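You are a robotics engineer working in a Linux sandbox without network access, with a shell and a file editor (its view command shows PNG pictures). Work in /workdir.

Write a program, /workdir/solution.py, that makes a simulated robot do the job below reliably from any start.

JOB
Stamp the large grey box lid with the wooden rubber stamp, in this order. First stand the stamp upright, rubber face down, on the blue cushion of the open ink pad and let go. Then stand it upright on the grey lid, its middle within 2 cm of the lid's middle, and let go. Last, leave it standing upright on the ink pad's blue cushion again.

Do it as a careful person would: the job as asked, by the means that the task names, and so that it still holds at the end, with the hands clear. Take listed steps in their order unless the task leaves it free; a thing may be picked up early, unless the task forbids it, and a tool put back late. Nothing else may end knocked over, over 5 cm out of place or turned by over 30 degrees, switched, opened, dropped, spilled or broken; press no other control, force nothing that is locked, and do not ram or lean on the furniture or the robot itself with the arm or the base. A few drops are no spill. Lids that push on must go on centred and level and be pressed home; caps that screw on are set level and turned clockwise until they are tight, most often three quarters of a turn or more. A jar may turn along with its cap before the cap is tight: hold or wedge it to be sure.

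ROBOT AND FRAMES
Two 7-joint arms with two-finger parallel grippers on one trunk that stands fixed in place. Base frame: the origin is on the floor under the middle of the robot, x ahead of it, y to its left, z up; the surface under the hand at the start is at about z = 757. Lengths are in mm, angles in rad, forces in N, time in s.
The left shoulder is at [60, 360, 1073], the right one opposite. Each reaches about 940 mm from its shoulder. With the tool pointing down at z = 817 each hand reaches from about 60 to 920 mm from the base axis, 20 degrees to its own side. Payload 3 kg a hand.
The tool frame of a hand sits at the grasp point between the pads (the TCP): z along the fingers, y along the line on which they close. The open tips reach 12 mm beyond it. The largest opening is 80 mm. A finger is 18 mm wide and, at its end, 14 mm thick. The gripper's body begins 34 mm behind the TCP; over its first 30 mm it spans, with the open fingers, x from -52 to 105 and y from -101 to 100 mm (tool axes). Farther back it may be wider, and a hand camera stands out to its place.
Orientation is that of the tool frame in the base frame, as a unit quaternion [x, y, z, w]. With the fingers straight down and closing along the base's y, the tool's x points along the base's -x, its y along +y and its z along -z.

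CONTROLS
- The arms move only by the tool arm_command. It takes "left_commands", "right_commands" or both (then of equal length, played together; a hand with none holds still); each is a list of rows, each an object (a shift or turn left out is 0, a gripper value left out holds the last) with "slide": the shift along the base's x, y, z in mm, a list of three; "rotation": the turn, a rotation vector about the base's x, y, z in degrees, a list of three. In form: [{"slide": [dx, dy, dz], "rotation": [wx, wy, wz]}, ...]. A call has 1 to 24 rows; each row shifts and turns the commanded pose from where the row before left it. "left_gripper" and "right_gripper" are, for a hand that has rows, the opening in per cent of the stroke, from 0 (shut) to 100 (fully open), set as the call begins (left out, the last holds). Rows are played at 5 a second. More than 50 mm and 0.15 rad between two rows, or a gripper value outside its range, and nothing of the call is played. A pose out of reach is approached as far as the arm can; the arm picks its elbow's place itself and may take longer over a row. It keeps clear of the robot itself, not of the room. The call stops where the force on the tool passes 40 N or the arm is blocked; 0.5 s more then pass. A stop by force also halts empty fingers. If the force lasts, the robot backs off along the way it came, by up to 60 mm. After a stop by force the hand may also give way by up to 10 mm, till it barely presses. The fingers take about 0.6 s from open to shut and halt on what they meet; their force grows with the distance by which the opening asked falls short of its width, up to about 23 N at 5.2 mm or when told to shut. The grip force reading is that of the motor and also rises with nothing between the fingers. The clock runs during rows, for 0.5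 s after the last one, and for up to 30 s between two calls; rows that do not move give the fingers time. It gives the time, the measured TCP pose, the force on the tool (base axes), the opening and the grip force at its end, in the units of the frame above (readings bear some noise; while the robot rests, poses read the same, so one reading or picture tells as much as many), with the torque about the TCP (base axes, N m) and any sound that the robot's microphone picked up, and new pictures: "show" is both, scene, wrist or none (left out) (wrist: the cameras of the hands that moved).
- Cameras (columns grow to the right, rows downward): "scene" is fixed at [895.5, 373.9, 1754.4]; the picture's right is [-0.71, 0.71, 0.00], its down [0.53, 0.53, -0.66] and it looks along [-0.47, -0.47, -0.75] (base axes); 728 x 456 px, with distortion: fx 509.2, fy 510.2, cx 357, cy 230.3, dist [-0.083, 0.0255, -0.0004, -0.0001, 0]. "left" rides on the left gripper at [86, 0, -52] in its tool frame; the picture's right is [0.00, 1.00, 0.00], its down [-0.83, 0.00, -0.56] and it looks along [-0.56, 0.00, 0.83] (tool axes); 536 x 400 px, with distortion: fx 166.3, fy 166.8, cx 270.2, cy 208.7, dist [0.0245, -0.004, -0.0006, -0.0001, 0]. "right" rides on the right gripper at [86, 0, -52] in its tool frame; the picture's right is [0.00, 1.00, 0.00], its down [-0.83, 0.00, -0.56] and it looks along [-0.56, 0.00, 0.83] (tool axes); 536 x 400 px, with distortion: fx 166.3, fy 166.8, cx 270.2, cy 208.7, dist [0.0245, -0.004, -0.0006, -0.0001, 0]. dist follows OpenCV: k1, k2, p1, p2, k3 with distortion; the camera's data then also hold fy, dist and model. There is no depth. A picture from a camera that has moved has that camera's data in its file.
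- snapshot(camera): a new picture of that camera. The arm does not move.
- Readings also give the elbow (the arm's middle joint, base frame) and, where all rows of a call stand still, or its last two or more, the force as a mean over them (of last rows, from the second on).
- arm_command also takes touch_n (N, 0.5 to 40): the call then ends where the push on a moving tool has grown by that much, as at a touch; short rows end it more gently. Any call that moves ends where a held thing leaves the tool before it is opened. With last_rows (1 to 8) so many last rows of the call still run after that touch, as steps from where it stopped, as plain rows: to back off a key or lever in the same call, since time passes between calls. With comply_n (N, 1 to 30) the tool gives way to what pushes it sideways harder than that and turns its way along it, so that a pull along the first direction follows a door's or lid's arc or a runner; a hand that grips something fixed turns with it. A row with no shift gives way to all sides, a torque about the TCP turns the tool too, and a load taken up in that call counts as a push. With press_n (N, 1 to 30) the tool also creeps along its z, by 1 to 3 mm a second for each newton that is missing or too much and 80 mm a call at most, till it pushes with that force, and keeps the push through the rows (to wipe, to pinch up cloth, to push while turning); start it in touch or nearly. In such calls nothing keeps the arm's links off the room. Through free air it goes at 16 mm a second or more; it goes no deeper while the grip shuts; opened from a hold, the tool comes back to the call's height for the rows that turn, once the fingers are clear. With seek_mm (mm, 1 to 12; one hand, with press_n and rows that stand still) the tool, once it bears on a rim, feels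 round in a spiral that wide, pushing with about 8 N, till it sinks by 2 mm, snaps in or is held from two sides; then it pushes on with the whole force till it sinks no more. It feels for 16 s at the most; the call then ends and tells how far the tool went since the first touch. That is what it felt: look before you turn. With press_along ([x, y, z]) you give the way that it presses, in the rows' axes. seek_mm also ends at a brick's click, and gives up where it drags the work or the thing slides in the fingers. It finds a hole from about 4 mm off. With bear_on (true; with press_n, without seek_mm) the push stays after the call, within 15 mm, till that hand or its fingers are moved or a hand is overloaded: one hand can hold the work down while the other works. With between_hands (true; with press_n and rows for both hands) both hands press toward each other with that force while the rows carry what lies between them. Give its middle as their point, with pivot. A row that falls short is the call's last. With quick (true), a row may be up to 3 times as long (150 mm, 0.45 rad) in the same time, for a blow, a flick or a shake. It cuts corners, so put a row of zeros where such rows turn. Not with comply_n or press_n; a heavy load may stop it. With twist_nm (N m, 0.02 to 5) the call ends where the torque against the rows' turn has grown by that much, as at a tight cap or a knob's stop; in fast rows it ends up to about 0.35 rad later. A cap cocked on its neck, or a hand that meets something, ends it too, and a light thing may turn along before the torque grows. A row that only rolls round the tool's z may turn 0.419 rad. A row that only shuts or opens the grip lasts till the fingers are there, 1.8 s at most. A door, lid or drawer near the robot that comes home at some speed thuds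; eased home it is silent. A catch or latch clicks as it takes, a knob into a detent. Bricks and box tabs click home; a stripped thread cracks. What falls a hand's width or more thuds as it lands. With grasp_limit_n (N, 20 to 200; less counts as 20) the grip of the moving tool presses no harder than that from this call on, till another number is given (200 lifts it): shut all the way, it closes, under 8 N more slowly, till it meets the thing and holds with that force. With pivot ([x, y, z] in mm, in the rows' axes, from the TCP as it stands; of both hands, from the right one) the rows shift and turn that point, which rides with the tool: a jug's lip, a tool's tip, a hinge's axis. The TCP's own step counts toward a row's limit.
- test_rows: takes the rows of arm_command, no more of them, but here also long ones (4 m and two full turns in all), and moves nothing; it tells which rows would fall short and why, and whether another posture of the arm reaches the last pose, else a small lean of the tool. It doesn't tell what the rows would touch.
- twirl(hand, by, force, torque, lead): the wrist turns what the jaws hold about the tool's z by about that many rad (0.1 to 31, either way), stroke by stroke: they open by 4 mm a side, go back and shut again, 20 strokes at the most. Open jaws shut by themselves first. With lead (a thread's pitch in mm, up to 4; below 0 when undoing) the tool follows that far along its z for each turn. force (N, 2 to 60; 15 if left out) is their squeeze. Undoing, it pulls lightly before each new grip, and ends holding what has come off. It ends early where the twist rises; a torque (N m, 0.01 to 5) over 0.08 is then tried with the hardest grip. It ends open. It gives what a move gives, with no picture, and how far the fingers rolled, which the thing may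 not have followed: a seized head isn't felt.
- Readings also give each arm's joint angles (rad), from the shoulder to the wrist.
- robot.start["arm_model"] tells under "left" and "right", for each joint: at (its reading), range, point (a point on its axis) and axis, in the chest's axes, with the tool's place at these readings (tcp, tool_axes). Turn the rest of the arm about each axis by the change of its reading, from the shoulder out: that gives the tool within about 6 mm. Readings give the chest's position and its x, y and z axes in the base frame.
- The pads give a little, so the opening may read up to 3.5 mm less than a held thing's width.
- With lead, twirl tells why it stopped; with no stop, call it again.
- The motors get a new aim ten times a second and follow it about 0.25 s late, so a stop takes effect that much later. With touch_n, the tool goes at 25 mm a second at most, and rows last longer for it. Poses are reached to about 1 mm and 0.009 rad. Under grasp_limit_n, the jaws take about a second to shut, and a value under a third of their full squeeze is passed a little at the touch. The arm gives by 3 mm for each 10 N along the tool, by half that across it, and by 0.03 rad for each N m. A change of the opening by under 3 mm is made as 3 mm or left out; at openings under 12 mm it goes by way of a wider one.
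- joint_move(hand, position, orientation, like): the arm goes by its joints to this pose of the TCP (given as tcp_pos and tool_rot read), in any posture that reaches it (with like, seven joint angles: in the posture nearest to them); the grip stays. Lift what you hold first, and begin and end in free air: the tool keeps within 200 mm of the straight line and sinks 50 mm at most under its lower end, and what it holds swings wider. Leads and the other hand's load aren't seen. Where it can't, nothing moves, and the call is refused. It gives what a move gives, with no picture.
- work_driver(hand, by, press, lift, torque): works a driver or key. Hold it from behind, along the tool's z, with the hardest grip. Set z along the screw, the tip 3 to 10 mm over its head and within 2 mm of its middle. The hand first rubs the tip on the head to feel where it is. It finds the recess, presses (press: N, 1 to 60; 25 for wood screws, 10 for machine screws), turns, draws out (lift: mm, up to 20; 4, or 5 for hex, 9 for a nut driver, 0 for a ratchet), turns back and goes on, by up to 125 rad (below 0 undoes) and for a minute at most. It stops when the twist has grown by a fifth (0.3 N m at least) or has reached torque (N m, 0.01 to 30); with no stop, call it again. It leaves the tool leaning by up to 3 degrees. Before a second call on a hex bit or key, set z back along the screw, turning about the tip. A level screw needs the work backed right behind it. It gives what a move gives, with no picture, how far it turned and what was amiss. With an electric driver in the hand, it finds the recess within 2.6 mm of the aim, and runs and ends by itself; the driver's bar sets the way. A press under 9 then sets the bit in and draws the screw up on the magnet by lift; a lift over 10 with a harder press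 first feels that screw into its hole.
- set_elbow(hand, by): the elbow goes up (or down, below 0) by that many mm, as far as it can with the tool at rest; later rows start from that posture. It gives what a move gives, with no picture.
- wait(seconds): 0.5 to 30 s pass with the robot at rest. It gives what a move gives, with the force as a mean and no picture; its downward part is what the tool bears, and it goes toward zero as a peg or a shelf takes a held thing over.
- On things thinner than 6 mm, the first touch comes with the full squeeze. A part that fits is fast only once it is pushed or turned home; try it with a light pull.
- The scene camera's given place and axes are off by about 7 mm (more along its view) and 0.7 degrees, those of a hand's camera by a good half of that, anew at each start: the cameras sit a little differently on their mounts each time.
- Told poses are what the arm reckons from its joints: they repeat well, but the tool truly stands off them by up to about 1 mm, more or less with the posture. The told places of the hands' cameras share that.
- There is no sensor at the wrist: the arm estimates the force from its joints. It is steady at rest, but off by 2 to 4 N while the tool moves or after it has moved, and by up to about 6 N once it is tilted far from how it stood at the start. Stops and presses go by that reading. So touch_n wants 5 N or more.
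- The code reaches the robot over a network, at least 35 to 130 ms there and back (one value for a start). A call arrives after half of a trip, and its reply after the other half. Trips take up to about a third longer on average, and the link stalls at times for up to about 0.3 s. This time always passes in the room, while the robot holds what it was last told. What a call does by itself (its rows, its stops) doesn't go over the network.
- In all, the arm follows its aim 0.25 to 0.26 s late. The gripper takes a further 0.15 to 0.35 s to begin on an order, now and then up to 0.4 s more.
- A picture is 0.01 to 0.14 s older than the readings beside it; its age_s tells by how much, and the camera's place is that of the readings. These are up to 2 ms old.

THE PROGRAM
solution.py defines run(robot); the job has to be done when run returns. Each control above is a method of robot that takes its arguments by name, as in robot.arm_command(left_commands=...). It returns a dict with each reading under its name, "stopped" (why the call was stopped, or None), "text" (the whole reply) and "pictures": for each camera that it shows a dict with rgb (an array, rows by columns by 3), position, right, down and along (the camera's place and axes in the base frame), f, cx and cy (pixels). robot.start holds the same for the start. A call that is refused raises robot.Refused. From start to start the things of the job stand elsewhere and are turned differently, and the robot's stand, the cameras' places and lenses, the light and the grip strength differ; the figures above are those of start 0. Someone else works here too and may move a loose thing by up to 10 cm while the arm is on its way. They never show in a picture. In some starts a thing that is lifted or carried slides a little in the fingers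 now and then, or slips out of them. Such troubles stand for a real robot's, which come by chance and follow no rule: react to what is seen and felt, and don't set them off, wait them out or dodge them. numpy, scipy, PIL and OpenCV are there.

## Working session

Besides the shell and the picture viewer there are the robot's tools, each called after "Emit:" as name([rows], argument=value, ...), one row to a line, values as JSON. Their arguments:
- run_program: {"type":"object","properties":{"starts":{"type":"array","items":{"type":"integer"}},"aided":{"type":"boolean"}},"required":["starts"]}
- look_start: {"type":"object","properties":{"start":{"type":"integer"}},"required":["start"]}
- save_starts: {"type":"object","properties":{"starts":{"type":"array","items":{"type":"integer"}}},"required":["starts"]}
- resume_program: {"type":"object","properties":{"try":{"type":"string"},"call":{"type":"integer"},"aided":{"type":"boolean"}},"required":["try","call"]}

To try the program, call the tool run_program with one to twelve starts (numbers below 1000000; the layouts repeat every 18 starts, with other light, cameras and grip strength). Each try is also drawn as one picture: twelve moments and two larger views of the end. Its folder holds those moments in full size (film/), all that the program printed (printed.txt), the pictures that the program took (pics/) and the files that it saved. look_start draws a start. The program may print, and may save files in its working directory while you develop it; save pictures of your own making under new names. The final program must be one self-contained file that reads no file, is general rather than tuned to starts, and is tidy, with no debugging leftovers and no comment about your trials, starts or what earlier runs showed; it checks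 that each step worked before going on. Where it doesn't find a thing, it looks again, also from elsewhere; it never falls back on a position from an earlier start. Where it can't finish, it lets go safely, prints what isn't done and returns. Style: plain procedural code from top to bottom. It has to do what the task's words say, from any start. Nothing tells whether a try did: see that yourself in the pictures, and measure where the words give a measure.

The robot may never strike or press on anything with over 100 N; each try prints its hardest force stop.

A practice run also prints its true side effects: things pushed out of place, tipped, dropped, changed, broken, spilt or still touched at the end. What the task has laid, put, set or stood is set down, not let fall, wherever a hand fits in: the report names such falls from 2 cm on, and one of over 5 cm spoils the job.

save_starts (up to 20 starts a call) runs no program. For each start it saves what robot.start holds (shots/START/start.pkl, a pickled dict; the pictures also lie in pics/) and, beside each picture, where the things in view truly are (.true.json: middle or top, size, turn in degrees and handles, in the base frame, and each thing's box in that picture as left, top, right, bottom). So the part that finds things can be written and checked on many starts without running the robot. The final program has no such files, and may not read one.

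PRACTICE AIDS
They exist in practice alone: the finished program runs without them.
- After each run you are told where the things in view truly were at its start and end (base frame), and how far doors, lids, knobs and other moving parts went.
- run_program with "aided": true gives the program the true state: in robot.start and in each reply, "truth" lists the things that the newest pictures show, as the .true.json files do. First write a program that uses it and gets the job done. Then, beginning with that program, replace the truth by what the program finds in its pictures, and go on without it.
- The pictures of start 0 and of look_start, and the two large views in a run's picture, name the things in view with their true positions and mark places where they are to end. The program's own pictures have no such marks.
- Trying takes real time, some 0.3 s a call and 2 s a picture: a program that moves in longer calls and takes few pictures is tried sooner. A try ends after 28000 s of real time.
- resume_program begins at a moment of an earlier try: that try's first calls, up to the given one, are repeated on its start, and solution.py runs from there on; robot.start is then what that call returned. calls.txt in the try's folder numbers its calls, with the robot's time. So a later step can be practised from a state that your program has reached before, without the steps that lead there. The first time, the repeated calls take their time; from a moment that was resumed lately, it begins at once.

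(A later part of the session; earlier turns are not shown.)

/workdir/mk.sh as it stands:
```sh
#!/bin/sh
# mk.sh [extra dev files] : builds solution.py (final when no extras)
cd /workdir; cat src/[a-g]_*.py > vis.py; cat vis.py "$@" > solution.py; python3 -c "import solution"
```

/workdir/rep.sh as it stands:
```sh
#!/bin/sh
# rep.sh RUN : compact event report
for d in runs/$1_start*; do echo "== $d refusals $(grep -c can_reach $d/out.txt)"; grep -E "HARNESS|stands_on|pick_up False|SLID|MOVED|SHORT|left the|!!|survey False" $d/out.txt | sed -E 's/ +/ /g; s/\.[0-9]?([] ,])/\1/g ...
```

```bash
cd /workdir && cat src/f_plan.py src/g_main.py; cat dev_tail.py
```

```text
# ---------------------------------------------------------------- planning

def hand_outline(opening):
    return np.vstack(fingers(opening) + [HAND_BODY, HAND_BOX, HAND_CAMERA, HAND_WRIST])


def swept(stances, outline):
    """The points of an outline in the tool frame, at each of the stances."""
    positions, rotations = tool_at(stances)
    return positions[:, None] + outline @ rotations.inv().as_matrix()


def headroom(job, stances, outline, margin):
    """For each stance and each point of an outline, its height over what lies below."""
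    points = swept(stances, outline)
    return points[..., 2] - ground(job, points.reshape(-1, 3), margin).reshape(len(stances), -1)


def hand_room(job, stances, opening):
    """How much lower the hand could go at each stance; only the fingertips may come very close."""
    outline = hand_outline(opening)
    return (headroom(job, stances, outline, 4) - np.where(outline[:, 2] > 0, 1.5, 6)).min(1)


def alike(stances, other):
    return (np.abs(stances - other) < (20, 20, 20, 25, 6, 12)).all(1)


def effort(job, hand, stances):
    """How awkward each stance is for an arm; infinite where it is plainly out of reach."""
    positions, rotations = tool_at(stances)
    pointing = rotations.apply(UP)
    flange = positions - WRIST_BACK * pointing - SHOULDER[hand]
    across = flange - pointing * (flange * pointing).sum(1, keepdims=True)
    wrist = flange - WRIST_OFFSET * across / np.linalg.norm(across, axis=1, keepdims=True)
    stretch = np.linalg.norm(wrist, axis=1)
    roll = stances[:, 3] - easy_heading(hand, positions)
    lean, side_lean = stances[:, 4], stances[:, 5]
    x, y, _ = swept(stances, hand_outline(FULL_OPENING)).T
    crowding = np.maximum(x - CLUTTER_X, CLUTTER_Y - y).max(0).clip(0)
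    cost = (0.5 * np.abs(lean) + 0.2 * (-lean).clip(0) + np.abs(side_lean) + (roll - 45 * SIDE[hand]) ** 2 / 1200
            + 0.4 * (stretch - 670).clip(0) + 0.5 * crowding
            + 30 * sum(alike(stances, stance) for stance in job["missed"]))
    in_reach = (stretch < ARM_LENGTH) & (np.abs(roll) < 158) & (SHOULDER[hand][2] + wrist[:, 2] > job["cloth"] + 85)
    return np.where(in_reach & (np.abs(lean) < 72), cost, np.inf)


def grasps_of(job, hand, stamp):
    """The ways for a hand to take the stamp by its handle: rows of stance, opening and cost."""
    axis = stamp[1].apply(UP)
    facing = bearing(axis) if tilt_of(stamp[1]) > 10 else yaw_of(stamp[1])
    angles = box(facing + np.arange(0, 360, 15), LEANS, (0,))
    rotations = tool_at(np.c_[0 * angles, angles])[1]
    skew, slant = np.abs(rotations.inv().apply(axis)[:, 1]), -rotations.apply(UP) @ axis
    grasps = []
    for below, short, opening, cost in GRIPS:
        stances = stance_for(hand, (stamp[0] - below * axis - short * rotations.apply(UP), rotations))
        lift = (-hand_room(job, stances, opening)).clip(0)
        stances[:, 2] += lift
        costs = cost + effort(job, hand, stances) + 2 * lift + 50 * skew
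        steepest = 0.35 if below > 20 else 1.1
        usable = np.isfinite(costs) & (lift < 7) & (skew < (0.2 if below else 0.6)) & (-0.4 < slant) & (slant < steepest)
        grasps.append(np.c_[stances, np.full(len(costs), opening), costs][usable])
    return np.vstack(grasps)


def goals_on(job, hand, target):
    """Poses for the stamp on the pad or the lid, each with a cost.

    At the end of an arm's reach it may be set a little short, and tipped. Crosswise on the pad
    is a last resort, from which it has to be set straight afterwards.
    """
    middle, rotation = job[target]
    inward = turn(bearing(SHOULDER[hand] - middle)).apply([1, 0, 0])
    goals = []
    for yaw, (short, tip) in product(range(0, 360, 10), ((0, 0), (5, 0), (9, 0), (0, 7), (9, 7))):
        tipped = Rotation.from_rotvec(tip * np.cross(UP, inward), degrees=True) * turn(yaw) * rotation
        askew = abs(wrap(2 * yaw)) / 2 * (target == "pad")
        goals.append(((middle + short * inward - tipped.apply(FOOT), tipped),
                      2 * short + 4 * tip + (2 * askew if askew <= 10 else 150 + askew / 10)))
    return goals


def resting_places(job):
    """Poses in which the stamp can wait for a better grip, on bare cloth; an inked one lies on its side."""
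    spots = box(range(520, 721, 20), range(-380, 381, 20), (job["cloth"],))
    spots = spots[ground(job, spots, 65) == job["cloth"]]
    reach = np.max([np.linalg.norm(spots - SHOULDER[hand], axis=1) for hand in HANDS], 0)
    ways = [job["stamp"][1] if tilt_of(job["stamp"][1]) > 80 else WAYS_TO_REST[1]]
    if not job["inked"]:
        ways.insert(0, Rotation.identity())
    return [resting(job, spot, turn(yaw) * way)
            for spot in spots[reach.argsort()[:40:20]] for way in ways for yaw in range(0, 360, 45)]


def pairings(job, hand, stamp, grasps, goals):
    """Grasps with the stances that bring the stamp to a goal, best first: rows of grasp, place, opening, cost."""
    rows = [np.zeros((0, 14))]
    for goal, cost in goals if len(grasps) else []:
        places = stance_for(hand, carried(tool_at(grasps[:, :6]), stamp, goal))
        costs = cost + grasps[:, 7] + effort(job, hand, places) + 0.03 * np.abs(places[:, 3] - grasps[:, 3])
        usable = np.isfinite(costs) & (hand_room(job, places, RELEASE_OPENING) > -2)
        rows.append(np.c_[grasps[:, :6], places, grasps[:, 6], costs][usable])
    rows = np.vstack(rows)
    return rows[rows[:, -1].argsort()]


def carry_route(job, start, end):
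    """Stances from over start to over end that keep the stamp and the hand just clear of what lies below."""
    route = np.vstack([start, steps(start, end, 22)])
    load = local(tool_at(start), placed(job["stamp"], STAMP))
    over_things = headroom(job, route, np.vstack([load, hand_outline(30)]), 26).min(1)
    over_cloth = swept(route, load)[..., 2].min(1) - job["cloth"]
    route[:, 2] += np.maximum(CARRY_GAP - over_things, CARRY_HEIGHT - over_cloth)
    return route


def can_reach(job, hand, grasp, place):
    """Ask the robot whether the arm can follow the whole way, from where it is now."""
    stances = [stance_now(job, hand)]
    if not holds(job, hand):
        hover = backed_off(grasp, 100)
        stances += [*np.linspace(stances[0], raised_to(hover, TRAVEL_Z), 7)[1:], hover, grasp]
    route = carry_route(job, grasp, place)
    stances += [*route[np.linspace(0, len(route) - 1, 10).astype(int)], shifted(place, -8 * UP), backed_off(place, 70)]
    with suppress(job["robot"].Refused):
        return "every row is in reach" in job["robot"].test_rows(**{hand + "_commands": rows_along(stances)})["text"]
    return False


def best_plan(job, grasps, goals):
    """The best pairing that an arm can really follow, with that hand called to work; None if there is none."""
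    choices = {hand: pairings(job, hand, job["stamp"], grasps[hand], goals[hand]) for hand in grasps}
    able = [hand for hand in choices if len(choices[hand])]
    for hand in sorted(able, key=lambda hand: choices[hand][0, -1] + 5 * (hand != job["hand"])):
        call_hand(job, hand)
        rows = choices[hand]
        for _ in range(40):
            grasp, place, opening = rows[0, :6], rows[0, 6:12], rows[0, 12]
            if can_reach(job, hand, grasp, place):
                return {"hand": hand, "grasp": grasp, "place": place, "opening": opening,
                        "goal": carried(job["stamp"], tool_at(grasp), tool_at(place))}
            rows[:, -1] += 8 * alike(rows[:, :6], grasp) + 12 * alike(rows[:, 6:12], place)
            rows = rows[1:][rows[1:, -1].argsort()]
            if not len(rows):
                break
    return None


def plan_to_rest(job, target, grasps):
    """Plan to bring the stamp to a resting place from which a hand can take it on to the target."""
    for rest in resting_places(job):
        goals = {hand: [(rest, 0)] for hand in HANDS}
        if not any(len(pairings(job, hand, job["stamp"], grasps[hand], goals[hand])) for hand in grasps):
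            continue
        if any(len(pairings(job, hand, rest, grasps_of(job, hand, rest), goals_on(job, hand, target))) for hand in HANDS):
            plan = best_plan(job, grasps, goals)
            if plan:
                return plan
    return None


def make_plan(job, target):
    """Plan to bring the stamp to the target, in the grip that it is in if it is held."""
    grasps = {hand: np.r_[stance_now(job, hand), 0, 0][None] for hand in HANDS if holds(job, hand)}
    grasps = grasps or {hand: grasps_of(job, hand, job["stamp"]) for hand in HANDS}
    goals = {hand: goals_on(job, hand, target) for hand in HANDS}
    return best_plan(job, grasps, goals) or plan_to_rest(job, target, grasps)


# ---------------------------------------------------------------- the job

def pick_up(job, plan):
    """Close in on the stamp, checking on the way that it stays put, and grip it. Returns whether it is held."""
    hand, expected = plan["hand"], job["stamp"]
    set_opening(job, hand, plan["opening"])
    hover = backed_off(plan["grasp"], 90)
    views = []
    for stance in (raised_to(hover, TRAVEL_Z), hover):
        if not move(job, hand, [stance]):
            return False
        views.append(look(job, hand))
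    job["stamp"] = refit_stamp(job, expected, views)
    if agreement("stamp", job["stamp"], views[1:]) < 0.6 or apart(job["stamp"], expected, KNOB) > 15:
        return False
    grasp = shifted(plan["grasp"], job["stamp"][0] - expected[0])
    grasp[2] -= min(0, hand_room(job, grasp[None], plan["opening"])[0])
    for distance, options in ((45, {"step": 20}), (0, {"step": 5, "touch_n": 9})):
        if not move(job, hand, [backed_off(grasp, distance)], **options):
            return False
        views = [look(job, hand)]
        job["close_up"] = fit("stamp", job["stamp"], views, LOOSELY)
        if agreement("stamp", job["close_up"], views) < 0.6 or apart(job["close_up"], job["stamp"], KNOB) > 12:
            return False
    set_opening(job, hand, 0)
    if not holds(job, hand) or job["readings"][hand + "_grip_width"] > 36:
        set_opening(job, hand, plan["opening"])
    return holds(job, hand)


def move_loaded(job, hand, waypoints, **options):
    """Move the hand that holds the stamp, keeping count of where the stamp gets to."""
    tool = tool_of(job["readings"], hand)
    arrived = move(job, hand, waypoints, **options)
    for name in ("stamp", "close_up"):
        job[name] = carried(job[name], tool, tool_of(job["readings"], hand))
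    return arrived


def set_down(job, hand):
    """If the hand holds the stamp, lower it till it is felt to bear, and let go."""
    for _ in range(4):
        if not holds(job, hand):
            break
        depth = max(0, gap_under(job, job["stamp"])) + 11
        move_loaded(job, hand, [shifted(stance_now(job, hand), -depth * UP)], step=2.5, touch_n=6)
        if job["readings"]["stopped"] and gap_under(job, job["stamp"]) < 4:
            break
    if holds(job, hand):
        set_opening(job, hand, RELEASE_OPENING)


def follow_load(job, view):
    """Compare the held stamp with how it looked when it was gripped, and note its new pose if it has slid."""
    before = job["close_up"]
    now = fit("stamp", before, [view], LOOSELY)
    fits_better = agreement("stamp", now, [view]) > max(0.7, agreement("stamp", before, [view]) + 0.1)
    if fits_better and apart(now, before, RUBBER) > 4:
        job.update(stamp=carried(job["stamp"], before, now), close_up=now)


def carry(job, plan, target):
    """Carry the stamp low and in stages to just over its place, checking the grip and the target after each."""
    hand = plan["hand"]
    for stage in range(20):
        route = carry_route(job, stance_now(job, hand), plan["place"])
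        leg = route[:7] if stage else route[:1]
        on_course, last_leg = move_loaded(job, hand, leg), len(leg) == len(route)
        if not holds(job, hand):
            return
        aimed_at, view = job[target], look(job, hand)
        if not follow_flat(job, target, [view, look(job, OTHER[hand])]) and last_leg:
            follow_flat(job, target, [look_closer(job, OTHER[hand], job[target][0])])
            view = look(job, hand)
        follow_load(job, view)
        landing = carried(job["stamp"], tool_of(job["readings"], hand), tool_at(plan["place"]))
        as_planned = on_course and job[target] is aimed_at and apart(landing, plan["goal"], RUBBER) < 4
        if not holds(job, hand) or (as_planned and last_leg):
            return
        plan = plan if as_planned else make_plan(job, target)
        if plan is None:
            return


def stands_on(job, target):
    """Whether the stamp stands upright with its whole face on the cushion, or on the middle of the lid."""
    corners = local(job[target], placed(job["stamp"], RUBBER))
    if tilt_of(job["stamp"][1]) > 5 or abs(corners[:, 2].min()) > 6:
        return False
    if target == "pad":
        return outside(corners, CUSHION_HALF).max() < -2
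    return np.linalg.norm(corners.mean(0)[:2]) < LID_TOLERANCE


def stand_on(job, target):
    """Stand the stamp on the pad or the lid and let go. Returns whether it is then seen to stand there."""
    job["missed"] = []
    for _ in range(TRIES):
        plan = make_plan(job, target)
        if plan and pick_up(job, plan):
            carry(job, plan, target)
            set_down(job, plan["hand"])
        elif plan:
            job["missed"].append(plan["grasp"])
        if not (take_stock(job, plan["hand"], target) if plan else survey(job)):
            return False
        if stands_on(job, target):
            return True
    return False


def run(robot):
    job = {"robot": robot, "readings": robot.start, "hand": None, "shut": dict.fromkeys(HANDS, False), "inked": False,
           "calibrated": False, "cloth": CLOTH_Z,
           "mounts": {hand: np.zeros(6) for hand in HANDS}, "casts": {hand: np.zeros(2) for hand in HANDS}}
    to_do = [("pad", "ink the stamp on the pad"), ("lid", "stamp the middle of the lid"),
             ("pad", "leave the stamp standing on the pad")]
    try:
        for hand in HANDS:
            move(job, hand, [raised_to(stance_now(job, hand), 1080)])
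        if survey(job):
            while to_do and stand_on(job, to_do[0][0]):
                job["inked"] = True
                to_do.pop(0)
    except robot.Refused as refusal:
        print("The robot refused a move:", refusal)
    if job["hand"]:
        set_down(job, job["hand"])
        move(job, job["hand"], [raised_to(stance_now(job, job["hand"]), TRAVEL_Z)])
        get_ready(job, job["hand"])
    if to_do:
        print("Not done:", "; ".join(words for _, words in to_do))


# ================= development only
import pickle, time
_LOG=[];_T={}
np.set_printoptions(suppress=True,precision=1,linewidth=200)
def _p(*a):
    with open('out.txt','a') as f: print(*a,file=f)
def _s(p): return 'None' if p is None else '%s y%.0f t%.0f'%(p[0].round(1),yaw_of(p[1]),tilt_of(p[1]))
def _note(r):
    for t in r.get('truth',[]):
        k={'rubber stamp':'stamp','box lid':'lid'}.get(t['name'],'pad' if 'top' in t else None)
        if k: _T[k]=t
def _tr(k='stamp'):
    t=_T.get(k)
    return '' if not t else 'TRUE %s y%.0f t%s'%(t['handles'][0] if k=='stamp' else t.get('top',t.get('centre')),t['yaw'],t.get('tilt'))
def _wrap(name,after):
    f=globals()[name]
    def g(job,*a,**k):
        t0=time.process_time();before=dict(job);r=f(job,*a,**k);_note(job['readings']) if name in('move','set_opening') else 0
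        m=after(job,before,r,a,k)
        if m: _p('%6.1f'%job['readings']['clock'],name,m,'(%.1fs)'%(time.process_time()-t0))
        return r
    globals()[name]=g
def _shot(j,b,r,a,k):
    import sys
    _LOG.append(dict(hand=r['hand'],picture=r['picture'],readings={k:v for k,v in r['readings'].items() if k not in('pictures','truth')},T=dict(_T),
        tag=sys._getframe(3).f_code.co_name if sys._getframe(2).f_code.co_name=='look' else 'survey',job={k:v for k,v in j.items() if k not in('robot','readings')}))
_wrap('shoot',_shot)
_wrap('move',lambda j,b,r,a,k:(j['readings']['stopped'] or not r) and '%s at %s wanted %s F%s %s'%(a[0],stance_now(j,a[0]),np.array(a[1][-1]),j['readings'][a[0]+'_wrist_force'],(j['readings']['stopped'] or 'SHORT').split(':')[-1][:32]))
_wrap('survey',lambda j,b,r,a,k:'%s cal %s pad %s %s lid %s %s stamp %s %s'%(r,j['calibrated'],_s(j.get('pad')),_tr('pad'),_s(j.get('lid')),_tr('lid'),_s(j.get('stamp')),_tr()))
_wrap('follow_flat',lambda j,b,r,a,k:('MOVED %s %s -> %s %s'%(a[0],_s(b[a[0]]),_s(j[a[0]]),_tr(a[0])) if j[a[0]] is not b[a[0]] else ''))
_wrap('can_reach',lambda j,b,r,a,k:not r and 'no %s %s %s'%a)
_wrap('make_plan',lambda j,b,r,a,k:'%s %s from %s %s'%(a[0],r and '%s %s -> %s o%d'%tuple(r.values())[:4],_s(j['stamp']),_tr()))
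_wrap('pick_up',lambda j,b,r,a,k:'%s w%.1f f%.0f %s %s'%(r,j['readings'][j['hand']+'_grip_width'],j['readings'][j['hand']+'_gripper_force'],_s(j['stamp']),_tr()))
_wrap('get_ready',lambda j,b,r,a,k:wound_up(b,a[0]) and '%s %s -> %s'%(a[0],b['readings'][a[0]+'_joint angles'],j['readings'][a[0]+'_joint angles']))
_wrap('look_closer',lambda j,b,r,a,k:'!!')
_wrap('plan_to_rest',lambda j,b,r,a,k:'!! %s'%(r is not None))
_wrap('follow_load',lambda j,b,r,a,k:j['stamp'] is not b['stamp'] and 'SLID %s -> %s %s w%.1f'%(_s(b['stamp']),_s(j['stamp']),_tr(),j['readings'][j['hand']+'_grip_width']))
_wrap('stands_on',lambda j,b,r,a,k:'%s %s %s %s'%(a[0],r,_s(j['stamp']),_tr()))
_run=run
class _R:
    def __init__(s,r): s.r=r
    def __getattr__(s,n): return getattr(s.r,n)
    def snapshot(s,**k):
        r=s.r.snapshot(**k);_note(r);return r
    def arm_command(s,**k):
        r=s.r.arm_command(**k);h='left' if 'left_commands' in k else 'right'
        with open('cmds.txt','a') as f: print(r['clock'],h,len(k[h+'_commands']),{a:b for a,b in k.items() if 'comm' not in a},r[h+'_tcp_pos'],'w',r[h+'_grip_width'],'f',r[h+'_gripper_force'],'F',r[h+'_wrist_force'],'J',r[h+'_joint angles'],r['stopped'],'|',[l for l in r['text'].split('\n') if 'reach' in l or 'sound' in l or 'hear' in l],file=f)
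        return r
def run(robot):
    _note(robot.start)
    try: _run(_R(robot))
    finally: pickle.dump(_LOG,open('log.pkl','wb'))
```

```bash
cd /workdir && ./mk.sh dev_tail.py && echo ok
```

```text
ok
```

Emit:
run_program(starts=[71,89,36,37,38,39,40,41,42,43,44,45], aided=true)

```text
start 71: the program ran to its end; ended at 143 s after 133 calls; force stops 0; side effects: none; picture: runs/017_start71/film.png
truly, at the start (base frame, mm): rubber stamp middle [834.0, -92.0, 799.0], turned -90.0 degrees; ink pad top [797.0, -274.0, 774.0], turned -50.0 degrees; box lid middle [765.0, 224.0, 772.0], turned -73.0 degrees; ink pad middle [825.0, -251.0, 768.0], turned -50.0 degrees
truly, at the end (base frame, mm): rubber stamp middle [798.0, -274.0, 813.0], turned -47.0 degrees; ink pad top [797.0, -274.0, 774.0], turned -50.0 degrees; box lid middle [765.0, 224.0, 772.0], turned -73.0 degrees; ink pad middle [825.0, -251.0, 768.0], turned -50.0 degrees

start 89: the program ran to its end; ended at 129 s after 126 calls; force stops 0; side effects: none; picture: runs/017_start89/film.png
truly, at the start (base frame, mm): rubber stamp middle [834.0, -92.0, 799.0], turned -90.0 degrees; ink pad top [797.0, -274.0, 774.0], turned -50.0 degrees; box lid middle [765.0, 224.0, 772.0], turned -73.0 degrees; ink pad middle [825.0, -251.0, 768.0], turned -50.0 degrees
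truly, at the end (base frame, mm): rubber stamp middle [794.0, -275.0, 813.0], turned -50.0 degrees; ink pad top [797.0, -274.0, 774.0], turned -50.0 degrees; box lid middle [765.0, 224.0, 772.0], turned -73.0 degrees; ink pad middle [825.0, -251.0, 768.0], turned -50.0 degrees

start 36: the program ran to its end; ended at 118 s after 118 calls; force stops 0; side effects: none; picture: runs/017_start36/film.png
truly, at the start (base frame, mm): rubber stamp middle [676.0, -395.0, 799.0], turned -90.0 degrees; ink pad top [536.0, -340.0, 774.0], turned 174.0 degrees; box lid middle [559.0, 117.0, 772.0], turned -37.0 degrees; ink pad middle [532.0, -376.0, 768.0], turned 174.0 degrees
truly, at the end (base frame, mm): rubber stamp middle [535.0, -340.0, 813.0], turned -5.0 degrees; ink pad top [536.0, -340.0, 774.0], turned 174.0 degrees; box lid middle [559.0, 117.0, 772.0], turned -37.0 degrees; ink pad middle [532.0, -376.0, 768.0], turned 174.0 degrees; empty spare bag middle [427.0, 883.0, 757.0]

start 37: the program ran to its end; ended at 134 s after 124 calls; force stops 0; side effects: none; picture: runs/017_start37/film.png
truly, at the start (base frame, mm): rubber stamp middle [866.0, -79.0, 799.0], turned -90.0 degrees; ink pad top [479.0, -187.0, 774.0], turned 165.0 degrees; box lid middle [574.0, 63.0, 772.0], turned 169.0 degrees; ink pad middle [469.0, -222.0, 768.0], turned 165.0 degrees
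truly, at the end (base frame, mm): rubber stamp middle [478.0, -186.0, 813.0], turned -16.0 degrees; ink pad top [479.0, -187.0, 774.0], turned 165.0 degrees; box lid middle [574.0, 63.0, 772.0], turned 169.0 degrees; ink pad middle [469.0, -222.0, 768.0], turned 165.0 degrees

start 38: the program ran to its end; ended at 120 s after 115 calls; force stops 0; side effects: none; picture: runs/017_start38/film.png
truly, at the start (base frame, mm): rubber stamp middle [647.0, -312.0, 799.0], turned -90.0 degrees; ink pad top [556.0, -161.0, 774.0], turned -18.0 degrees; box lid middle [640.0, 173.0, 772.0], turned -5.0 degrees; ink pad middle [567.0, -126.0, 768.0], turned -18.0 degrees
truly, at the end (base frame, mm): rubber stamp middle [556.0, -160.0, 813.0], turned -17.0 degrees; ink pad top [556.0, -161.0, 774.0], turned -18.0 degrees; box lid middle [640.0, 173.0, 772.0], turned -5.0 degrees; lollipop gift pack middle [472.0, -758.0, 900.0], turned -5.0 degrees; lollipop gift pack middle [472.0, -755.0, 860.0], turned -180.0 degrees; lollipop gift pack middle [472.0, -751.0, 820.0], turned -10.0 degrees; lollipop gift pack middle [742.0, -710.0, 980.0], turned 10.0 degrees; lollipop gift pack middle [472.0, -750.0, 780.0], turned 180.0 degrees; lollipop gift pack middle [742.0, -715.0, 940.0], turned 178.0 degrees; lollipop gift pack middle [742.0, -724.0, 900.0], turned 5.0 degrees; lollipop gift pack middle [742.0, -727.0, 860.0], turned -170.0 degrees; lollipop gift pack middle [734.0, -728.0, 820.0], turned 170.0 degrees

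start 39: the program ran to its end; ended at 124 s after 115 calls; force stops 0; side effects: none; picture: runs/017_start39/film.png
truly, at the start (base frame, mm): rubber stamp middle [852.0, -233.0, 799.0], turned -90.0 degrees; ink pad top [749.0, -82.0, 774.0], turned -93.0 degrees; box lid middle [649.0, 256.0, 772.0], turned -121.0 degrees; lollipop gift pack middle [522.0, -808.0, 900.0], turned -5.0 degrees; lollipop gift pack middle [522.0, -805.0, 860.0], turned 180.0 degrees; lollipop gift pack middle [522.0, -801.0, 820.0], turned -10.0 degrees; lollipop gift pack middle [522.0, -800.0, 780.0], turned 180.0 degrees
truly, at the end (base frame, mm): rubber stamp middle [747.0, -82.0, 813.0], turned -93.0 degrees; ink pad top [749.0, -82.0, 774.0], turned -93.0 degrees; box lid middle [649.0, 256.0, 772.0], turned -121.0 degrees; lollipop gift pack middle [522.0, -808.0, 900.0], turned -5.0 degrees; lollipop gift pack middle [522.0, -805.0, 860.0], turned 180.0 degrees; lollipop gift pack middle [522.0, -801.0, 820.0], turned -10.0 degrees; lollipop gift pack middle [522.0, -800.0, 780.0], turned 180.0 degrees; lollipop gift pack middle [792.0, -760.0, 980.0], turned 10.0 degrees; lollipop gift pack middle [792.0, -765.0, 940.0], turned 178.0 degrees

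start 40: the program ran to its end; ended at 123 s after 127 calls; force stops 0; side effects: none; picture: runs/017_start40/film.png
truly, at the start (base frame, mm): rubber stamp middle [655.0, -151.0, 799.0], turned -90.0 degrees; ink pad top [464.0, -414.0, 774.0], turned -160.0 degrees; box lid middle [603.0, 199.0, 772.0], turned -110.0 degrees; ink pad middle [477.0, -448.0, 768.0], turned -160.0 degrees
truly, at the end (base frame, mm): rubber stamp middle [466.0, -414.0, 813.0], turned -160.0 degrees; ink pad top [464.0, -414.0, 774.0], turned -160.0 degrees; box lid middle [603.0, 199.0, 772.0], turned -110.0 degrees; ink pad middle [477.0, -448.0, 768.0], turned -160.0 degrees

start 41: the program ran to its end; ended at 126 s after 124 calls; force stops 0; side effects: none; picture: runs/017_start41/film.png
truly, at the start (base frame, mm): rubber stamp middle [584.0, -214.0, 799.0], turned -90.0 degrees; ink pad top [753.0, -351.0, 774.0], turned -14.0 degrees; box lid middle [631.0, 251.0, 772.0], turned 88.0 degrees; ink pad middle [762.0, -316.0, 768.0], turned -14.0 degrees
truly, at the end (base frame, mm): rubber stamp middle [753.0, -352.0, 813.0], turned -15.0 degrees; ink pad top [753.0, -351.0, 774.0], turned -14.0 degrees; box lid middle [631.0, 251.0, 772.0], turned 88.0 degrees; ink pad middle [762.0, -316.0, 768.0], turned -14.0 degrees

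start 42: the program ran to its end; ended at 172 s after 150 calls; force stops 0; side effects: none; picture: runs/017_start42/film.png
truly, at the start (base frame, mm): rubber stamp middle [904.0, -358.0, 799.0], turned -90.0 degrees; ink pad top [642.0, -248.0, 774.0], turned 110.0 degrees; box lid middle [758.0, 216.0, 772.0], turned -98.0 degrees; ink pad middle [608.0, -260.0, 768.0], turned 110.0 degrees
truly, at the end (base frame, mm): rubber stamp middle [642.0, -247.0, 813.0], turned -69.0 degrees; ink pad top [642.0, -248.0, 774.0], turned 110.0 degrees; box lid middle [758.0, 216.0, 772.0], turned -98.0 degrees; ink pad middle [608.0, -260.0, 768.0], turned 110.0 degrees; empty spare bag middle [527.0, 883.0, 757.0]

start 43: the program ran to its end; ended at 132 s after 121 calls; force stops 0; side effects: none; picture: runs/017_start43/film.png
truly, at the start (base frame, mm): rubber stamp middle [682.0, -210.0, 799.0], turned -90.0 degrees; ink pad top [542.0, -117.0, 774.0], turned 22.0 degrees; box lid middle [704.0, 261.0, 772.0], turned 76.0 degrees; ink pad middle [529.0, -83.0, 768.0], turned 22.0 degrees
truly, at the end (base frame, mm): rubber stamp middle [541.0, -116.0, 813.0], turned -158.0 degrees; ink pad top [542.0, -117.0, 774.0], turned 22.0 degrees; box lid middle [704.0, 261.0, 772.0], turned 76.0 degrees; lollipop gift pack middle [472.0, -808.0, 900.0], turned -5.0 degrees; lollipop gift pack middle [472.0, -805.0, 860.0], turned -180.0 degrees; lollipop gift pack middle [472.0, -801.0, 820.0], turned -10.0 degrees; lollipop gift pack middle [742.0, -760.0, 980.0], turned 10.0 degrees; lollipop gift pack middle [472.0, -800.0, 780.0], turned 180.0 degrees; lollipop gift pack middle [742.0, -765.0, 940.0], turned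 178.0 degrees; lollipop gift pack middle [742.0, -774.0, 900.0], turned 5.0 degrees; ink pad middle [529.0, -83.0, 768.0], turned 22.0 degrees; lollipop gift pack middle [742.0, -777.0, 860.0], turned -170.0 degrees

start 44: the program ran to its end; ended at 121 s after 124 calls; force stops 0; side effects: none; picture: runs/017_start44/film.png
truly, at the start (base frame, mm): rubber stamp middle [646.0, -298.0, 799.0], turned -90.0 degrees; ink pad top [424.0, -396.0, 774.0], turned -37.0 degrees; box lid middle [667.0, 74.0, 772.0], turned -99.0 degrees; ink pad middle [446.0, -367.0, 768.0], turned -37.0 degrees; lollipop gift pack middle [692.0, -710.0, 980.0], turned 10.0 degrees; lollipop gift pack middle [692.0, -715.0, 940.0], turned 178.0 degrees; lollipop gift pack middle [422.0, -758.0, 900.0], turned -5.0 degrees; lollipop gift pack middle [692.0, -724.0, 900.0], turned 5.0 degrees; lollipop gift pack middle [422.0, -755.0, 860.0], turned 180.0 degrees; lollipop gift pack middle [422.0, -751.0, 820.0], turned -10.0 degrees; lollipop gift pack middle [692.0, -727.0, 860.0], turned -170.0 degrees; lollipop gift pack middle [684.0, -728.0, 820.0], turned 170.0 degrees; lollipop gift pack middle [422.0, -750.0, 780.0], turned 180.0 degrees; lollipop gift pack middle [678.0, -739.0, 780.0], turned 180.0 degrees
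truly, at the end (base frame, mm): rubber stamp middle [426.0, -396.0, 813.0], turned -37.0 degrees; ink pad top [424.0, -396.0, 774.0], turned -37.0 degrees; box lid middle [667.0, 74.0, 772.0], turned -99.0 degrees; ink pad middle [446.0, -367.0, 768.0], turned -37.0 degrees

start 45: the program ran to its end; ended at 109 s after 112 calls; force stops 0; side effects: none; picture: runs/017_start45/film.png
truly, at the start (base frame, mm): rubber stamp middle [734.0, -356.0, 799.0], turned -90.0 degrees; ink pad top [639.0, -232.0, 774.0], turned -5.0 degrees; box lid middle [673.0, 69.0, 772.0], turned -178.0 degrees; ink pad middle [642.0, -196.0, 768.0], turned -5.0 degrees
truly, at the end (base frame, mm): rubber stamp middle [639.0, -232.0, 813.0], turned -4.0 degrees; ink pad top [639.0, -232.0, 774.0], turned -5.0 degrees; box lid middle [673.0, 69.0, 772.0], turned -178.0 degrees; ink pad middle [642.0, -196.0, 768.0], turned -5.0 degrees; empty spare bag middle [477.0, 883.0, 757.0]
```

```bash
cd /workdir && ./rep.sh 017 150; cat runs/017_start42/out.txt | cut -c1-260
```

```text
== runs/017_start36 refusals 0
 59 stands_on pad True [ 536 -338 835] y-4 t0 TRUE [537, -339, 835] y-6 t0 
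 86 stands_on lid True [558 118 840] y2 t0 TRUE [558, 118, 840] y2 t0 
 115 stands_on pad True [ 535 -339 835] y-3 t0 TRUE [535, -340, 835] y-5 t0 
== runs/017_start37 refusals 0
 65 look_closer !! 
 72 stands_on pad True [ 478 -185 834] y-17 t0 TRUE [478, -186, 835] y-17 t0 
 105 stands_on lid True [573 61 839] y-11 t0 TRUE [573, 61, 840] y-11 t0 
 131 stands_on pad True [ 478 -185 834] y-15 t0 TRUE [478, -186, 835] y-16 t0 
== runs/017_start38 refusals 0
 57 stands_on pad True [ 556 -159 834] y-17 t0 TRUE [557, -160, 835] y-19 t0 
 91 stands_on lid True [640 172 839] y-18 t0 TRUE [640, 172, 840] y-17 t0 
 115 stands_on pad True [ 557 -160 834] y-19 t0 TRUE [556, -160, 835] y-17 t0 
== runs/017_start39 refusals 0
 59 stands_on pad True [748 -81 835 ] y-93 t0 TRUE [749, -82, 835] y-92 t0 
 93 stands_on lid True [653 256 840 ] y-89 t0 TRUE [652, 258, 840] y-90 t0 
 120 stands_on pad True [748 -82 835 ] y-92 t0 TRUE [747, -82, 835] y-93 t0 
== runs/017_start40 refusals 0
 60 stands_on pad True [ 466 -412 834] y-161 t0 TRUE [465, -413, 835] y-160 t0 
 89 stands_on lid True [604 201 839] y-140 t0 TRUE [604, 200, 840] y-140 t0 
 120 stands_on pad True [ 465 -413 834] y-161 t0 TRUE [466, -414, 835] y-160 t0 
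== runs/017_start41 refusals 0
 60 stands_on pad True [ 753 -352 834] y-13 t0 TRUE [753, -352, 835] y-14 t0 
 91 stands_on lid True [631 254 839] y17 t0 TRUE [630, 254, 840] y16 t0 
 123 stands_on pad True [ 754 -352 834] y-13 t0 TRUE [753, -352, 835] y-15 t0 
== runs/017_start42 refusals 0
 66 stands_on pad True [ 641 -246 835 ] y-71 t0 TRUE [641, -247, 835] y-71 t0 
 110 stands_on lid True [762 218 840 ] y-57 t0 TRUE [761, 219, 840] y-57 t0 
 126 follow_load SLID [730 91 856] y-61 t0 -> [713 98 840] y-58 t0 TRUE [710, 102, 840] y-57 t0 w26 
 127 move left at [729 91 846 -30 20 0 ] wanted [704 -31 858 -35 20 0] F[0, 0, -1] the held thing left the tool; t 
 130 stands_on pad False [708 103 840 ] y-57 t0 TRUE [707, 104, 840] y-56 t0 
 169 stands_on pad True [ 641 -246 835 ] y-69 t0 TRUE [642, -247, 835] y-69 t0 
== runs/017_start43 refusals 0
 59 stands_on pad True [ 542 -115 835] y-159 t0 TRUE [542, -116, 835] y-157 t0 
 98 stands_on lid True [706 263 840] y-152 t0 TRUE [705, 264, 840] y-151 t0 
 128 stands_on pad True [ 542 -115 835] y-159 t0 TRUE [541, -116, 835] y-158 t0 
== runs/017_start44 refusals 0
 58 stands_on pad True [ 426 -394 835] y-35 t0 TRUE [427, -395, 835] y-38 t0 
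 86 stands_on lid True [665 73 840] y-31 t0 TRUE [666, 73, 840] y-31 t0 
 118 stands_on pad True [ 424 -395 835] y-35 t0 TRUE [426, -396, 835] y-37 t0 
== runs/017_start45 refusals 0
 57 stands_on pad True [ 638 -231 835 ] y-5 t0 TRUE [638, -232, 835] y-7 t0 
 81 stands_on lid True [673 68 840 ] y-10 t0 TRUE [673, 68, 840] y-9 t0 
 106 stands_on pad True [ 639 -231 835 ] y-3 t0 TRUE [639, -232, 835] y-4 t0 
== runs/017_start71 refusals 3
 57 stands_on pad True [ 796 -273 834] y-53 t0 TRUE [796, -275, 835] y-52 t0 
 84 look_closer !! 
 91 stands_on lid True [762 220 839] y-33 t0 TRUE [761, 220, 840] y-33 t0 
 119 follow_load SLID [ 788 -165 848] y-46 t0 -> [ 789 -163 849] y-38 t6 TRUE [787, -168, 850] y-46 t0 w31 
 129 look_closer !! 
 135 stands_on pad True [ 798 -273 834] y-47 t0 TRUE [798, -274, 835] y-47 t0 
== runs/017_start89 refusals 0
 57 stands_on pad True [ 798 -274 835] y-52 t0 TRUE [797, -274, 835] y-52 t0 
 82 look_closer !! 
 88 stands_on lid True [757 218 840 ] y-43 t0 TRUE [756, 218, 840] y-43 t0 
 119 look_closer !! 
 125 stands_on pad True [ 795 -274 835 ] y-50 t0 TRUE [794, -275, 835] y-50 t0 
  23.2 survey True cal True pad [ 641.7 -247.3  774. ] y110 t0 TRUE [642.0, -248.0, 774.0] y110 tNone lid [759.5 217.5 779. ] y83 t0 TRUE [758.0, 216.0, 772.0] y-98 t0 stamp [ 903.5 -358.1  821. ] y-88 t0 TRUE [904.0, -358.0, 821.0] y-90 t0 (5.6s)
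  37.7 make_plan pad right [ 903.5 -358.1  808.     1.7   36.    -0. ] -> [ 641.7 -247.3  822.    19.9   36.     0. ] o60 from [ 903.5 -358.1  821. ] y-88 t0 TRUE [904.0, -358.0, 821.0] y-90 t0 (0.6s)
  48.7 pick_up True w28.3 f31 [ 904.8 -357.7  821. ] y-90 t0 TRUE [904.0, -358.0, 821.0] y-90 t0 (0.3s)
  61.0 move right at [ 641.6 -247.5  821.2   20.1   36.1   -0.2] wanted [ 640.9 -247.2  811.2   20.1   36.1   -0.2] F[-0.9, -0.5, 2.4]  the force on the tool changed b (0.0s)
  66.0 stands_on pad True [ 641.5 -246.6  835. ] y-71 t0 TRUE [641.0, -247.0, 835.0] y-71 t0 (0.0s)
  75.4 get_ready right [-1.337, 0.18, 1.408, 2.541, -0.513, -0.033, 0.18] -> [0.138, -0.093, 0.08, 2.208, 0.002, 1.026, 0.211] (0.0s)
  81.2 get_ready left [0.609, -0.717, -1.154, 2.321, -0.232, 1.126, -1.4] -> [0.593, -0.075, -0.276, 2.129, -0.024, 1.087, 0.332] (0.0s)
  81.2 make_plan lid left [ 641.5 -246.6  822.   -41.3   20.     0. ] -> [759.5 217.5 827.  -26.6  20.    0. ] o60 from [ 641.5 -246.6  835. ] y-71 t0 TRUE [641.0, -247.0, 835.0] y-71 t0 (2.5s)
  92.5 pick_up True w26.3 f31 [ 642.4 -248.4  835. ] y-70 t0 TRUE [641.0, -247.0, 835.0] y-71 t0 (0.3s)
 105.0 move left at [760.1 217.7 830.3 -26.7  20.    0.2] wanted [759.9 217.1 815.3 -26.7  20.    0.1] F[-0.3, -0.4, -0.6]  the force on the tool changed b (0.0s)
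 106.3 move left at [760.5 217.7 829.  -26.7  19.9   0.1] wanted [760.1 217.7 815.2 -26.7  20.    0.2] F[1.0, 1.4, -1.7]  the force on the tool changed b (0.0s)
 110.4 stands_on lid True [762.2 218.1 840. ] y-57 t0 TRUE [761.0, 219.0, 840.0] y-57 t0 (0.0s)
 110.4 make_plan pad left [762.2 218.1 827.  -27.3  20.    0. ] -> [ 641.7 -247.3  822.   -40.1   20.     0. ] o60 from [762.2 218.1 840. ] y-57 t0 TRUE [761.0, 219.0, 840.0] y-57 t0 (1.7s)
 122.8 pick_up True w25.7 f31 [762.3 217.8 840. ] y-57 t0 TRUE [761.0, 219.0, 840.0] y-57 t0 (0.3s)
 126.3 follow_load SLID [730.2  91.6 856.4] y-61 t0 -> [713.7  98.8 840.2] y-58 t0 TRUE [710.0, 102.0, 840.0] y-57 t0 w26.3 (0.1s)
 126.3 make_plan pad left [730.   91.5 842.1 -30.9  20.1   0.2] -> [ 656.2 -257.8  836.9  -42.7   20.    -0. ] o0 from [713.7  98.8 840.2] y-58 t0 TRUE [710.0, 102.0, 840.0] y-57 t0 (0.1s)
 127.8 move left at [729.1  91.2 846.6 -30.9  20.1   0. ] wanted [704.  -31.8 858.4 -35.1  20.1   0.1] F[0.3, 0.3, -1.8]  the held thing left the tool; t (0.0s)
 130.2 stands_on pad False [708.4 103.4 840. ] y-57 t0 TRUE [707.0, 104.0, 840.0] y-56 t0 (0.0s)
 142.0 make_plan pad right [708.4 103.4 827.   33.2  10.    0. ] -> [ 641.7 -247.3  822.    19.9   10.     0. ] o60 from [708.4 103.4 840. ] y-57 t0 TRUE [707.0, 104.0, 840.0] y-56 t0 (2.7s)
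 153.6 pick_up True w26.3 f31 [707.1 104.  840. ] y-56 t0 TRUE [707.0, 104.0, 840.0] y-56 t0 (0.3s)
 165.1 move right at [ 642.4 -247.   820.4   20.2   10.1   -0.1] wanted [ 641.4 -247.1  810.5   20.1   10.1   -0. ] F[-0.9, -1.6, 3.0]  the force on the tool changed b (0.0s)
 169.2 stands_on pad True [ 641.9 -246.8  835. ] y-69 t0 TRUE [642.0, -247.0, 835.0] y-69 t0 (0.0s)
```

```bash
cd /workdir && ls && cat dev_mv.py && cat dev_lay.py && ./mk.sh dev_tail.py dev_mv.py && echo built
```

```text
aided1.py
aided2.py
cal.py
d1.py
d2.py
dbg2.py
dbg3.py
dbg4.py
dbg5.py
dbg_lid.py
dev_drop.py
dev_lay.py
dev_mv.py
dev_tail.py
dev_x.py
dv.py
ed.py
ev1.py
ev2.py
ev3.py
ev4.py
ev5.py
ev6.py
ev7.py
ev8.py
exp_head.py
mk.sh
mont.py
pics
rep.sh
runs
shape.py
shape2.py
shots
solution.py
src
start0
stats.py
t1.py
t2.py
t3.py
t4.py
t5.py
t6.py
tab.py
tab2.py
v1_final.py
vis.py

# dev harness: falsify the believed place of a thing, as if it had been moved
_H={}
def _g(job): return _H.setdefault('g',np.random.default_rng(int(abs(sum(job['robot'].start['pictures']['scene']['position']))*10)))
def _fake(job,name):
    g=_g(job);d=turn(g.uniform(0,360)).apply([g.uniform(20,100),0,0]);job[name]=(job[name][0]+d,turn(g.uniform(-25,25))*job[name][1]);_p('       HARNESS',name,d)
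_so=stand_on
def stand_on(job,target):
    _fake(job,target)
    if _g(job).random()<.5: _fake(job,'stamp')
    return _so(job,target)

# dev harness: lay the stamp down at random before each step
_so=stand_on;_H={}
def stand_on(job,target):
    global make_plan
    g=_H.setdefault('g',np.random.default_rng(SEED+int(abs(sum(job['robot'].start['pictures']['scene']['position']))*10)))
    job['missed']=[];grasps={h:grasps_of(job,h,job['stamp']) for h in HANDS}
    for _ in range(30):
        u=g.random();spot=u*job['stamp'][0]+(1-u)*job[target][0]+[*g.uniform(-70,70,2),0]
        rest=resting(job,spot,turn(g.uniform(0,360))*WAYS_TO_REST[g.choice([1,2,1,2,3,4])])
        plan=best_plan(job,grasps,{h:[((rest[0]+12*UP,rest[1]),0)] for h in HANDS})
        if plan and pick_up(job,plan):
            h=plan['hand'];move_loaded(job,h,[*carry_route(job,stance_now(job,h),plan['place']),plan['place']]);set_opening(job,h,60)
            job['stamp']=resting(job,spot+[*g.uniform(-50,50,2),0],turn(0.))
            _p('       HARNESS DROP');take_stock(job,h,target);stands_on(job,target);break
        if plan: take_stock(job,plan['hand'],target)
    return _so(job,target)
SEED=0
built
```

Emit:
run_program(starts=[53,33,46,47,48,49,50,52], aided=true)

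```text
start 53: the program ran to its end; ended at 172 s after 153 calls; force stops 0; side effects: none; picture: runs/018_start53/film.png
truly, at the start (base frame, mm): rubber stamp middle [834.0, -92.0, 799.0], turned -90.0 degrees; ink pad top [797.0, -274.0, 774.0], turned -50.0 degrees; box lid middle [765.0, 224.0, 772.0], turned -73.0 degrees; ink pad middle [825.0, -251.0, 768.0], turned -50.0 degrees
truly, at the end (base frame, mm): rubber stamp middle [795.0, -275.0, 813.0], turned -51.0 degrees; ink pad top [797.0, -274.0, 774.0], turned -50.0 degrees; box lid middle [765.0, 224.0, 772.0], turned -73.0 degrees; ink pad middle [825.0, -251.0, 768.0], turned -50.0 degrees

start 33: the program ran to its end; ended at 141 s after 125 calls; force stops 0; side effects: none; picture: runs/018_start33/film.png
truly, at the start (base frame, mm): rubber stamp middle [741.0, -312.0, 799.0], turned -90.0 degrees; ink pad top [689.0, -137.0, 774.0], turned -83.0 degrees; box lid middle [685.0, 219.0, 772.0], turned -112.0 degrees; ink pad middle [725.0, -133.0, 768.0], turned -83.0 degrees
truly, at the end (base frame, mm): rubber stamp middle [688.0, -140.0, 813.0], turned -84.0 degrees; ink pad top [689.0, -137.0, 774.0], turned -83.0 degrees; box lid middle [685.0, 219.0, 772.0], turned -112.0 degrees; lollipop gift pack middle [472.0, -858.0, 900.0], turned -5.0 degrees; lollipop gift pack middle [472.0, -855.0, 860.0], turned 180.0 degrees; lollipop gift pack middle [472.0, -851.0, 820.0], turned -10.0 degrees; lollipop gift pack middle [742.0, -810.0, 980.0], turned 10.0 degrees; lollipop gift pack middle [472.0, -850.0, 780.0], turned 180.0 degrees; lollipop gift pack middle [742.0, -815.0, 940.0], turned 178.0 degrees; lollipop gift pack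 middle [742.0, -824.0, 900.0], turned 5.0 degrees

start 46: the program ran to its end; ended at 135 s after 128 calls; force stops 0; side effects: none; picture: runs/018_start46/film.png
truly, at the start (base frame, mm): rubber stamp middle [601.0, -262.0, 799.0], turned -90.0 degrees; ink pad top [513.0, -76.0, 774.0], turned -35.0 degrees; box lid middle [560.0, 241.0, 772.0], turned 177.0 degrees; ink pad middle [534.0, -46.0, 768.0], turned -35.0 degrees; lollipop gift pack middle [692.0, -760.0, 980.0], turned 10.0 degrees; lollipop gift pack middle [692.0, -765.0, 940.0], turned 178.0 degrees
truly, at the end (base frame, mm): rubber stamp middle [513.0, -75.0, 813.0], turned -33.0 degrees; ink pad top [513.0, -76.0, 774.0], turned -35.0 degrees; box lid middle [560.0, 241.0, 772.0], turned 177.0 degrees; lollipop gift pack middle [422.0, -808.0, 900.0], turned -5.0 degrees; lollipop gift pack middle [422.0, -805.0, 860.0], turned -180.0 degrees; lollipop gift pack middle [692.0, -760.0, 980.0], turned 10.0 degrees; lollipop gift pack middle [422.0, -801.0, 820.0], turned -10.0 degrees; lollipop gift pack middle [692.0, -765.0, 940.0], turned 178.0 degrees; lollipop gift pack middle [422.0, -800.0, 780.0], turned 180.0 degrees; lollipop gift pack middle [692.0, -774.0, 900.0], turned 5.0 degrees; lollipop gift pack middle [692.0, -777.0, 860.0], turned -170.0 degrees; ink pad middle [534.0, -46.0, 768.0], turned -35.0 degrees; lollipop gift pack middle [684.0, -778.0, 820.0], turned 170.0 degrees

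start 47: the program ran to its end; ended at 197 s after 171 calls; force stops 0; side effects: none; picture: runs/018_start47/film.png
truly, at the start (base frame, mm): rubber stamp middle [826.0, -205.0, 799.0], turned -90.0 degrees; ink pad top [543.0, -373.0, 774.0], turned -116.0 degrees; box lid middle [514.0, 247.0, 772.0], turned 101.0 degrees; ink pad middle [576.0, -389.0, 768.0], turned -116.0 degrees
truly, at the end (base frame, mm): rubber stamp middle [542.0, -368.0, 813.0], turned -116.0 degrees; ink pad top [543.0, -373.0, 774.0], turned -116.0 degrees; box lid middle [514.0, 247.0, 772.0], turned 101.0 degrees; ink pad middle [576.0, -389.0, 768.0], turned -116.0 degrees

start 48: the program ran to its end; ended at 147 s after 141 calls; force stops 0; side effects: none; picture: runs/018_start48/film.png
truly, at the start (base frame, mm): rubber stamp middle [602.0, -127.0, 799.0], turned -90.0 degrees; ink pad top [684.0, -299.0, 774.0], turned 19.0 degrees; box lid middle [603.0, 162.0, 772.0], turned 24.0 degrees; ink pad middle [672.0, -265.0, 768.0], turned 19.0 degrees
truly, at the end (base frame, mm): rubber stamp middle [682.0, -299.0, 813.0], turned -163.0 degrees; ink pad top [684.0, -299.0, 774.0], turned 19.0 degrees; box lid middle [603.0, 162.0, 772.0], turned 24.0 degrees; ink pad middle [672.0, -265.0, 768.0], turned 19.0 degrees; empty spare bag middle [477.0, 883.0, 757.0]

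start 49: the program ran to its end; ended at 123 s after 122 calls; force stops 0; side effects: none; picture: runs/018_start49/film.png
truly, at the start (base frame, mm): rubber stamp middle [551.0, -223.0, 799.0], turned -90.0 degrees; ink pad top [661.0, -174.0, 774.0], turned -49.0 degrees; box lid middle [621.0, 180.0, 772.0], turned -171.0 degrees; ink pad middle [688.0, -150.0, 768.0], turned -49.0 degrees; wrapper scrap middle [950.0, -16.0, 760.0], its own corners [[943.0, -6.0, 760.0], [945.0, -28.0, 760.0], [956.0, -27.0, 760.0], [955.0, -5.0, 760.0]], 100% lying open
truly, at the end (base frame, mm): rubber stamp middle [660.0, -173.0, 813.0], turned -49.0 degrees; ink pad top [661.0, -174.0, 774.0], turned -49.0 degrees; box lid middle [621.0, 180.0, 772.0], turned -171.0 degrees; ink pad middle [688.0, -150.0, 768.0], turned -49.0 degrees

start 50: the program ran to its end; ended at 181 s after 162 calls; force stops 0; side effects: none; picture: runs/018_start50/film.png
truly, at the start (base frame, mm): rubber stamp middle [638.0, -161.0, 799.0], turned -90.0 degrees; ink pad top [585.0, -364.0, 774.0], turned 73.0 degrees; box lid middle [670.0, 94.0, 772.0], turned 166.0 degrees; ink pad middle [550.0, -354.0, 768.0], turned 73.0 degrees
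truly, at the end (base frame, mm): rubber stamp middle [584.0, -364.0, 813.0], turned -107.0 degrees; ink pad top [585.0, -364.0, 774.0], turned 73.0 degrees; box lid middle [670.0, 94.0, 772.0], turned 166.0 degrees; ink pad middle [550.0, -354.0, 768.0], turned 73.0 degrees

start 52: the program ran to its end; ended at 184 s after 174 calls; force stops 0; side effects: none; picture: runs/018_start52/film.png
truly, at the start (base frame, mm): rubber stamp middle [811.0, -123.0, 799.0], turned -90.0 degrees; ink pad top [447.0, -327.0, 774.0], turned -109.0 degrees; box lid middle [613.0, 181.0, 772.0], turned 47.0 degrees; ink pad middle [481.0, -339.0, 768.0], turned -109.0 degrees
truly, at the end (base frame, mm): rubber stamp middle [447.0, -327.0, 813.0], turned -109.0 degrees; ink pad top [447.0, -327.0, 774.0], turned -109.0 degrees; box lid middle [613.0, 181.0, 772.0], turned 47.0 degrees; ink pad middle [481.0, -339.0, 768.0], turned -109.0 degrees; empty spare bag middle [477.0, 883.0, 757.0]
```

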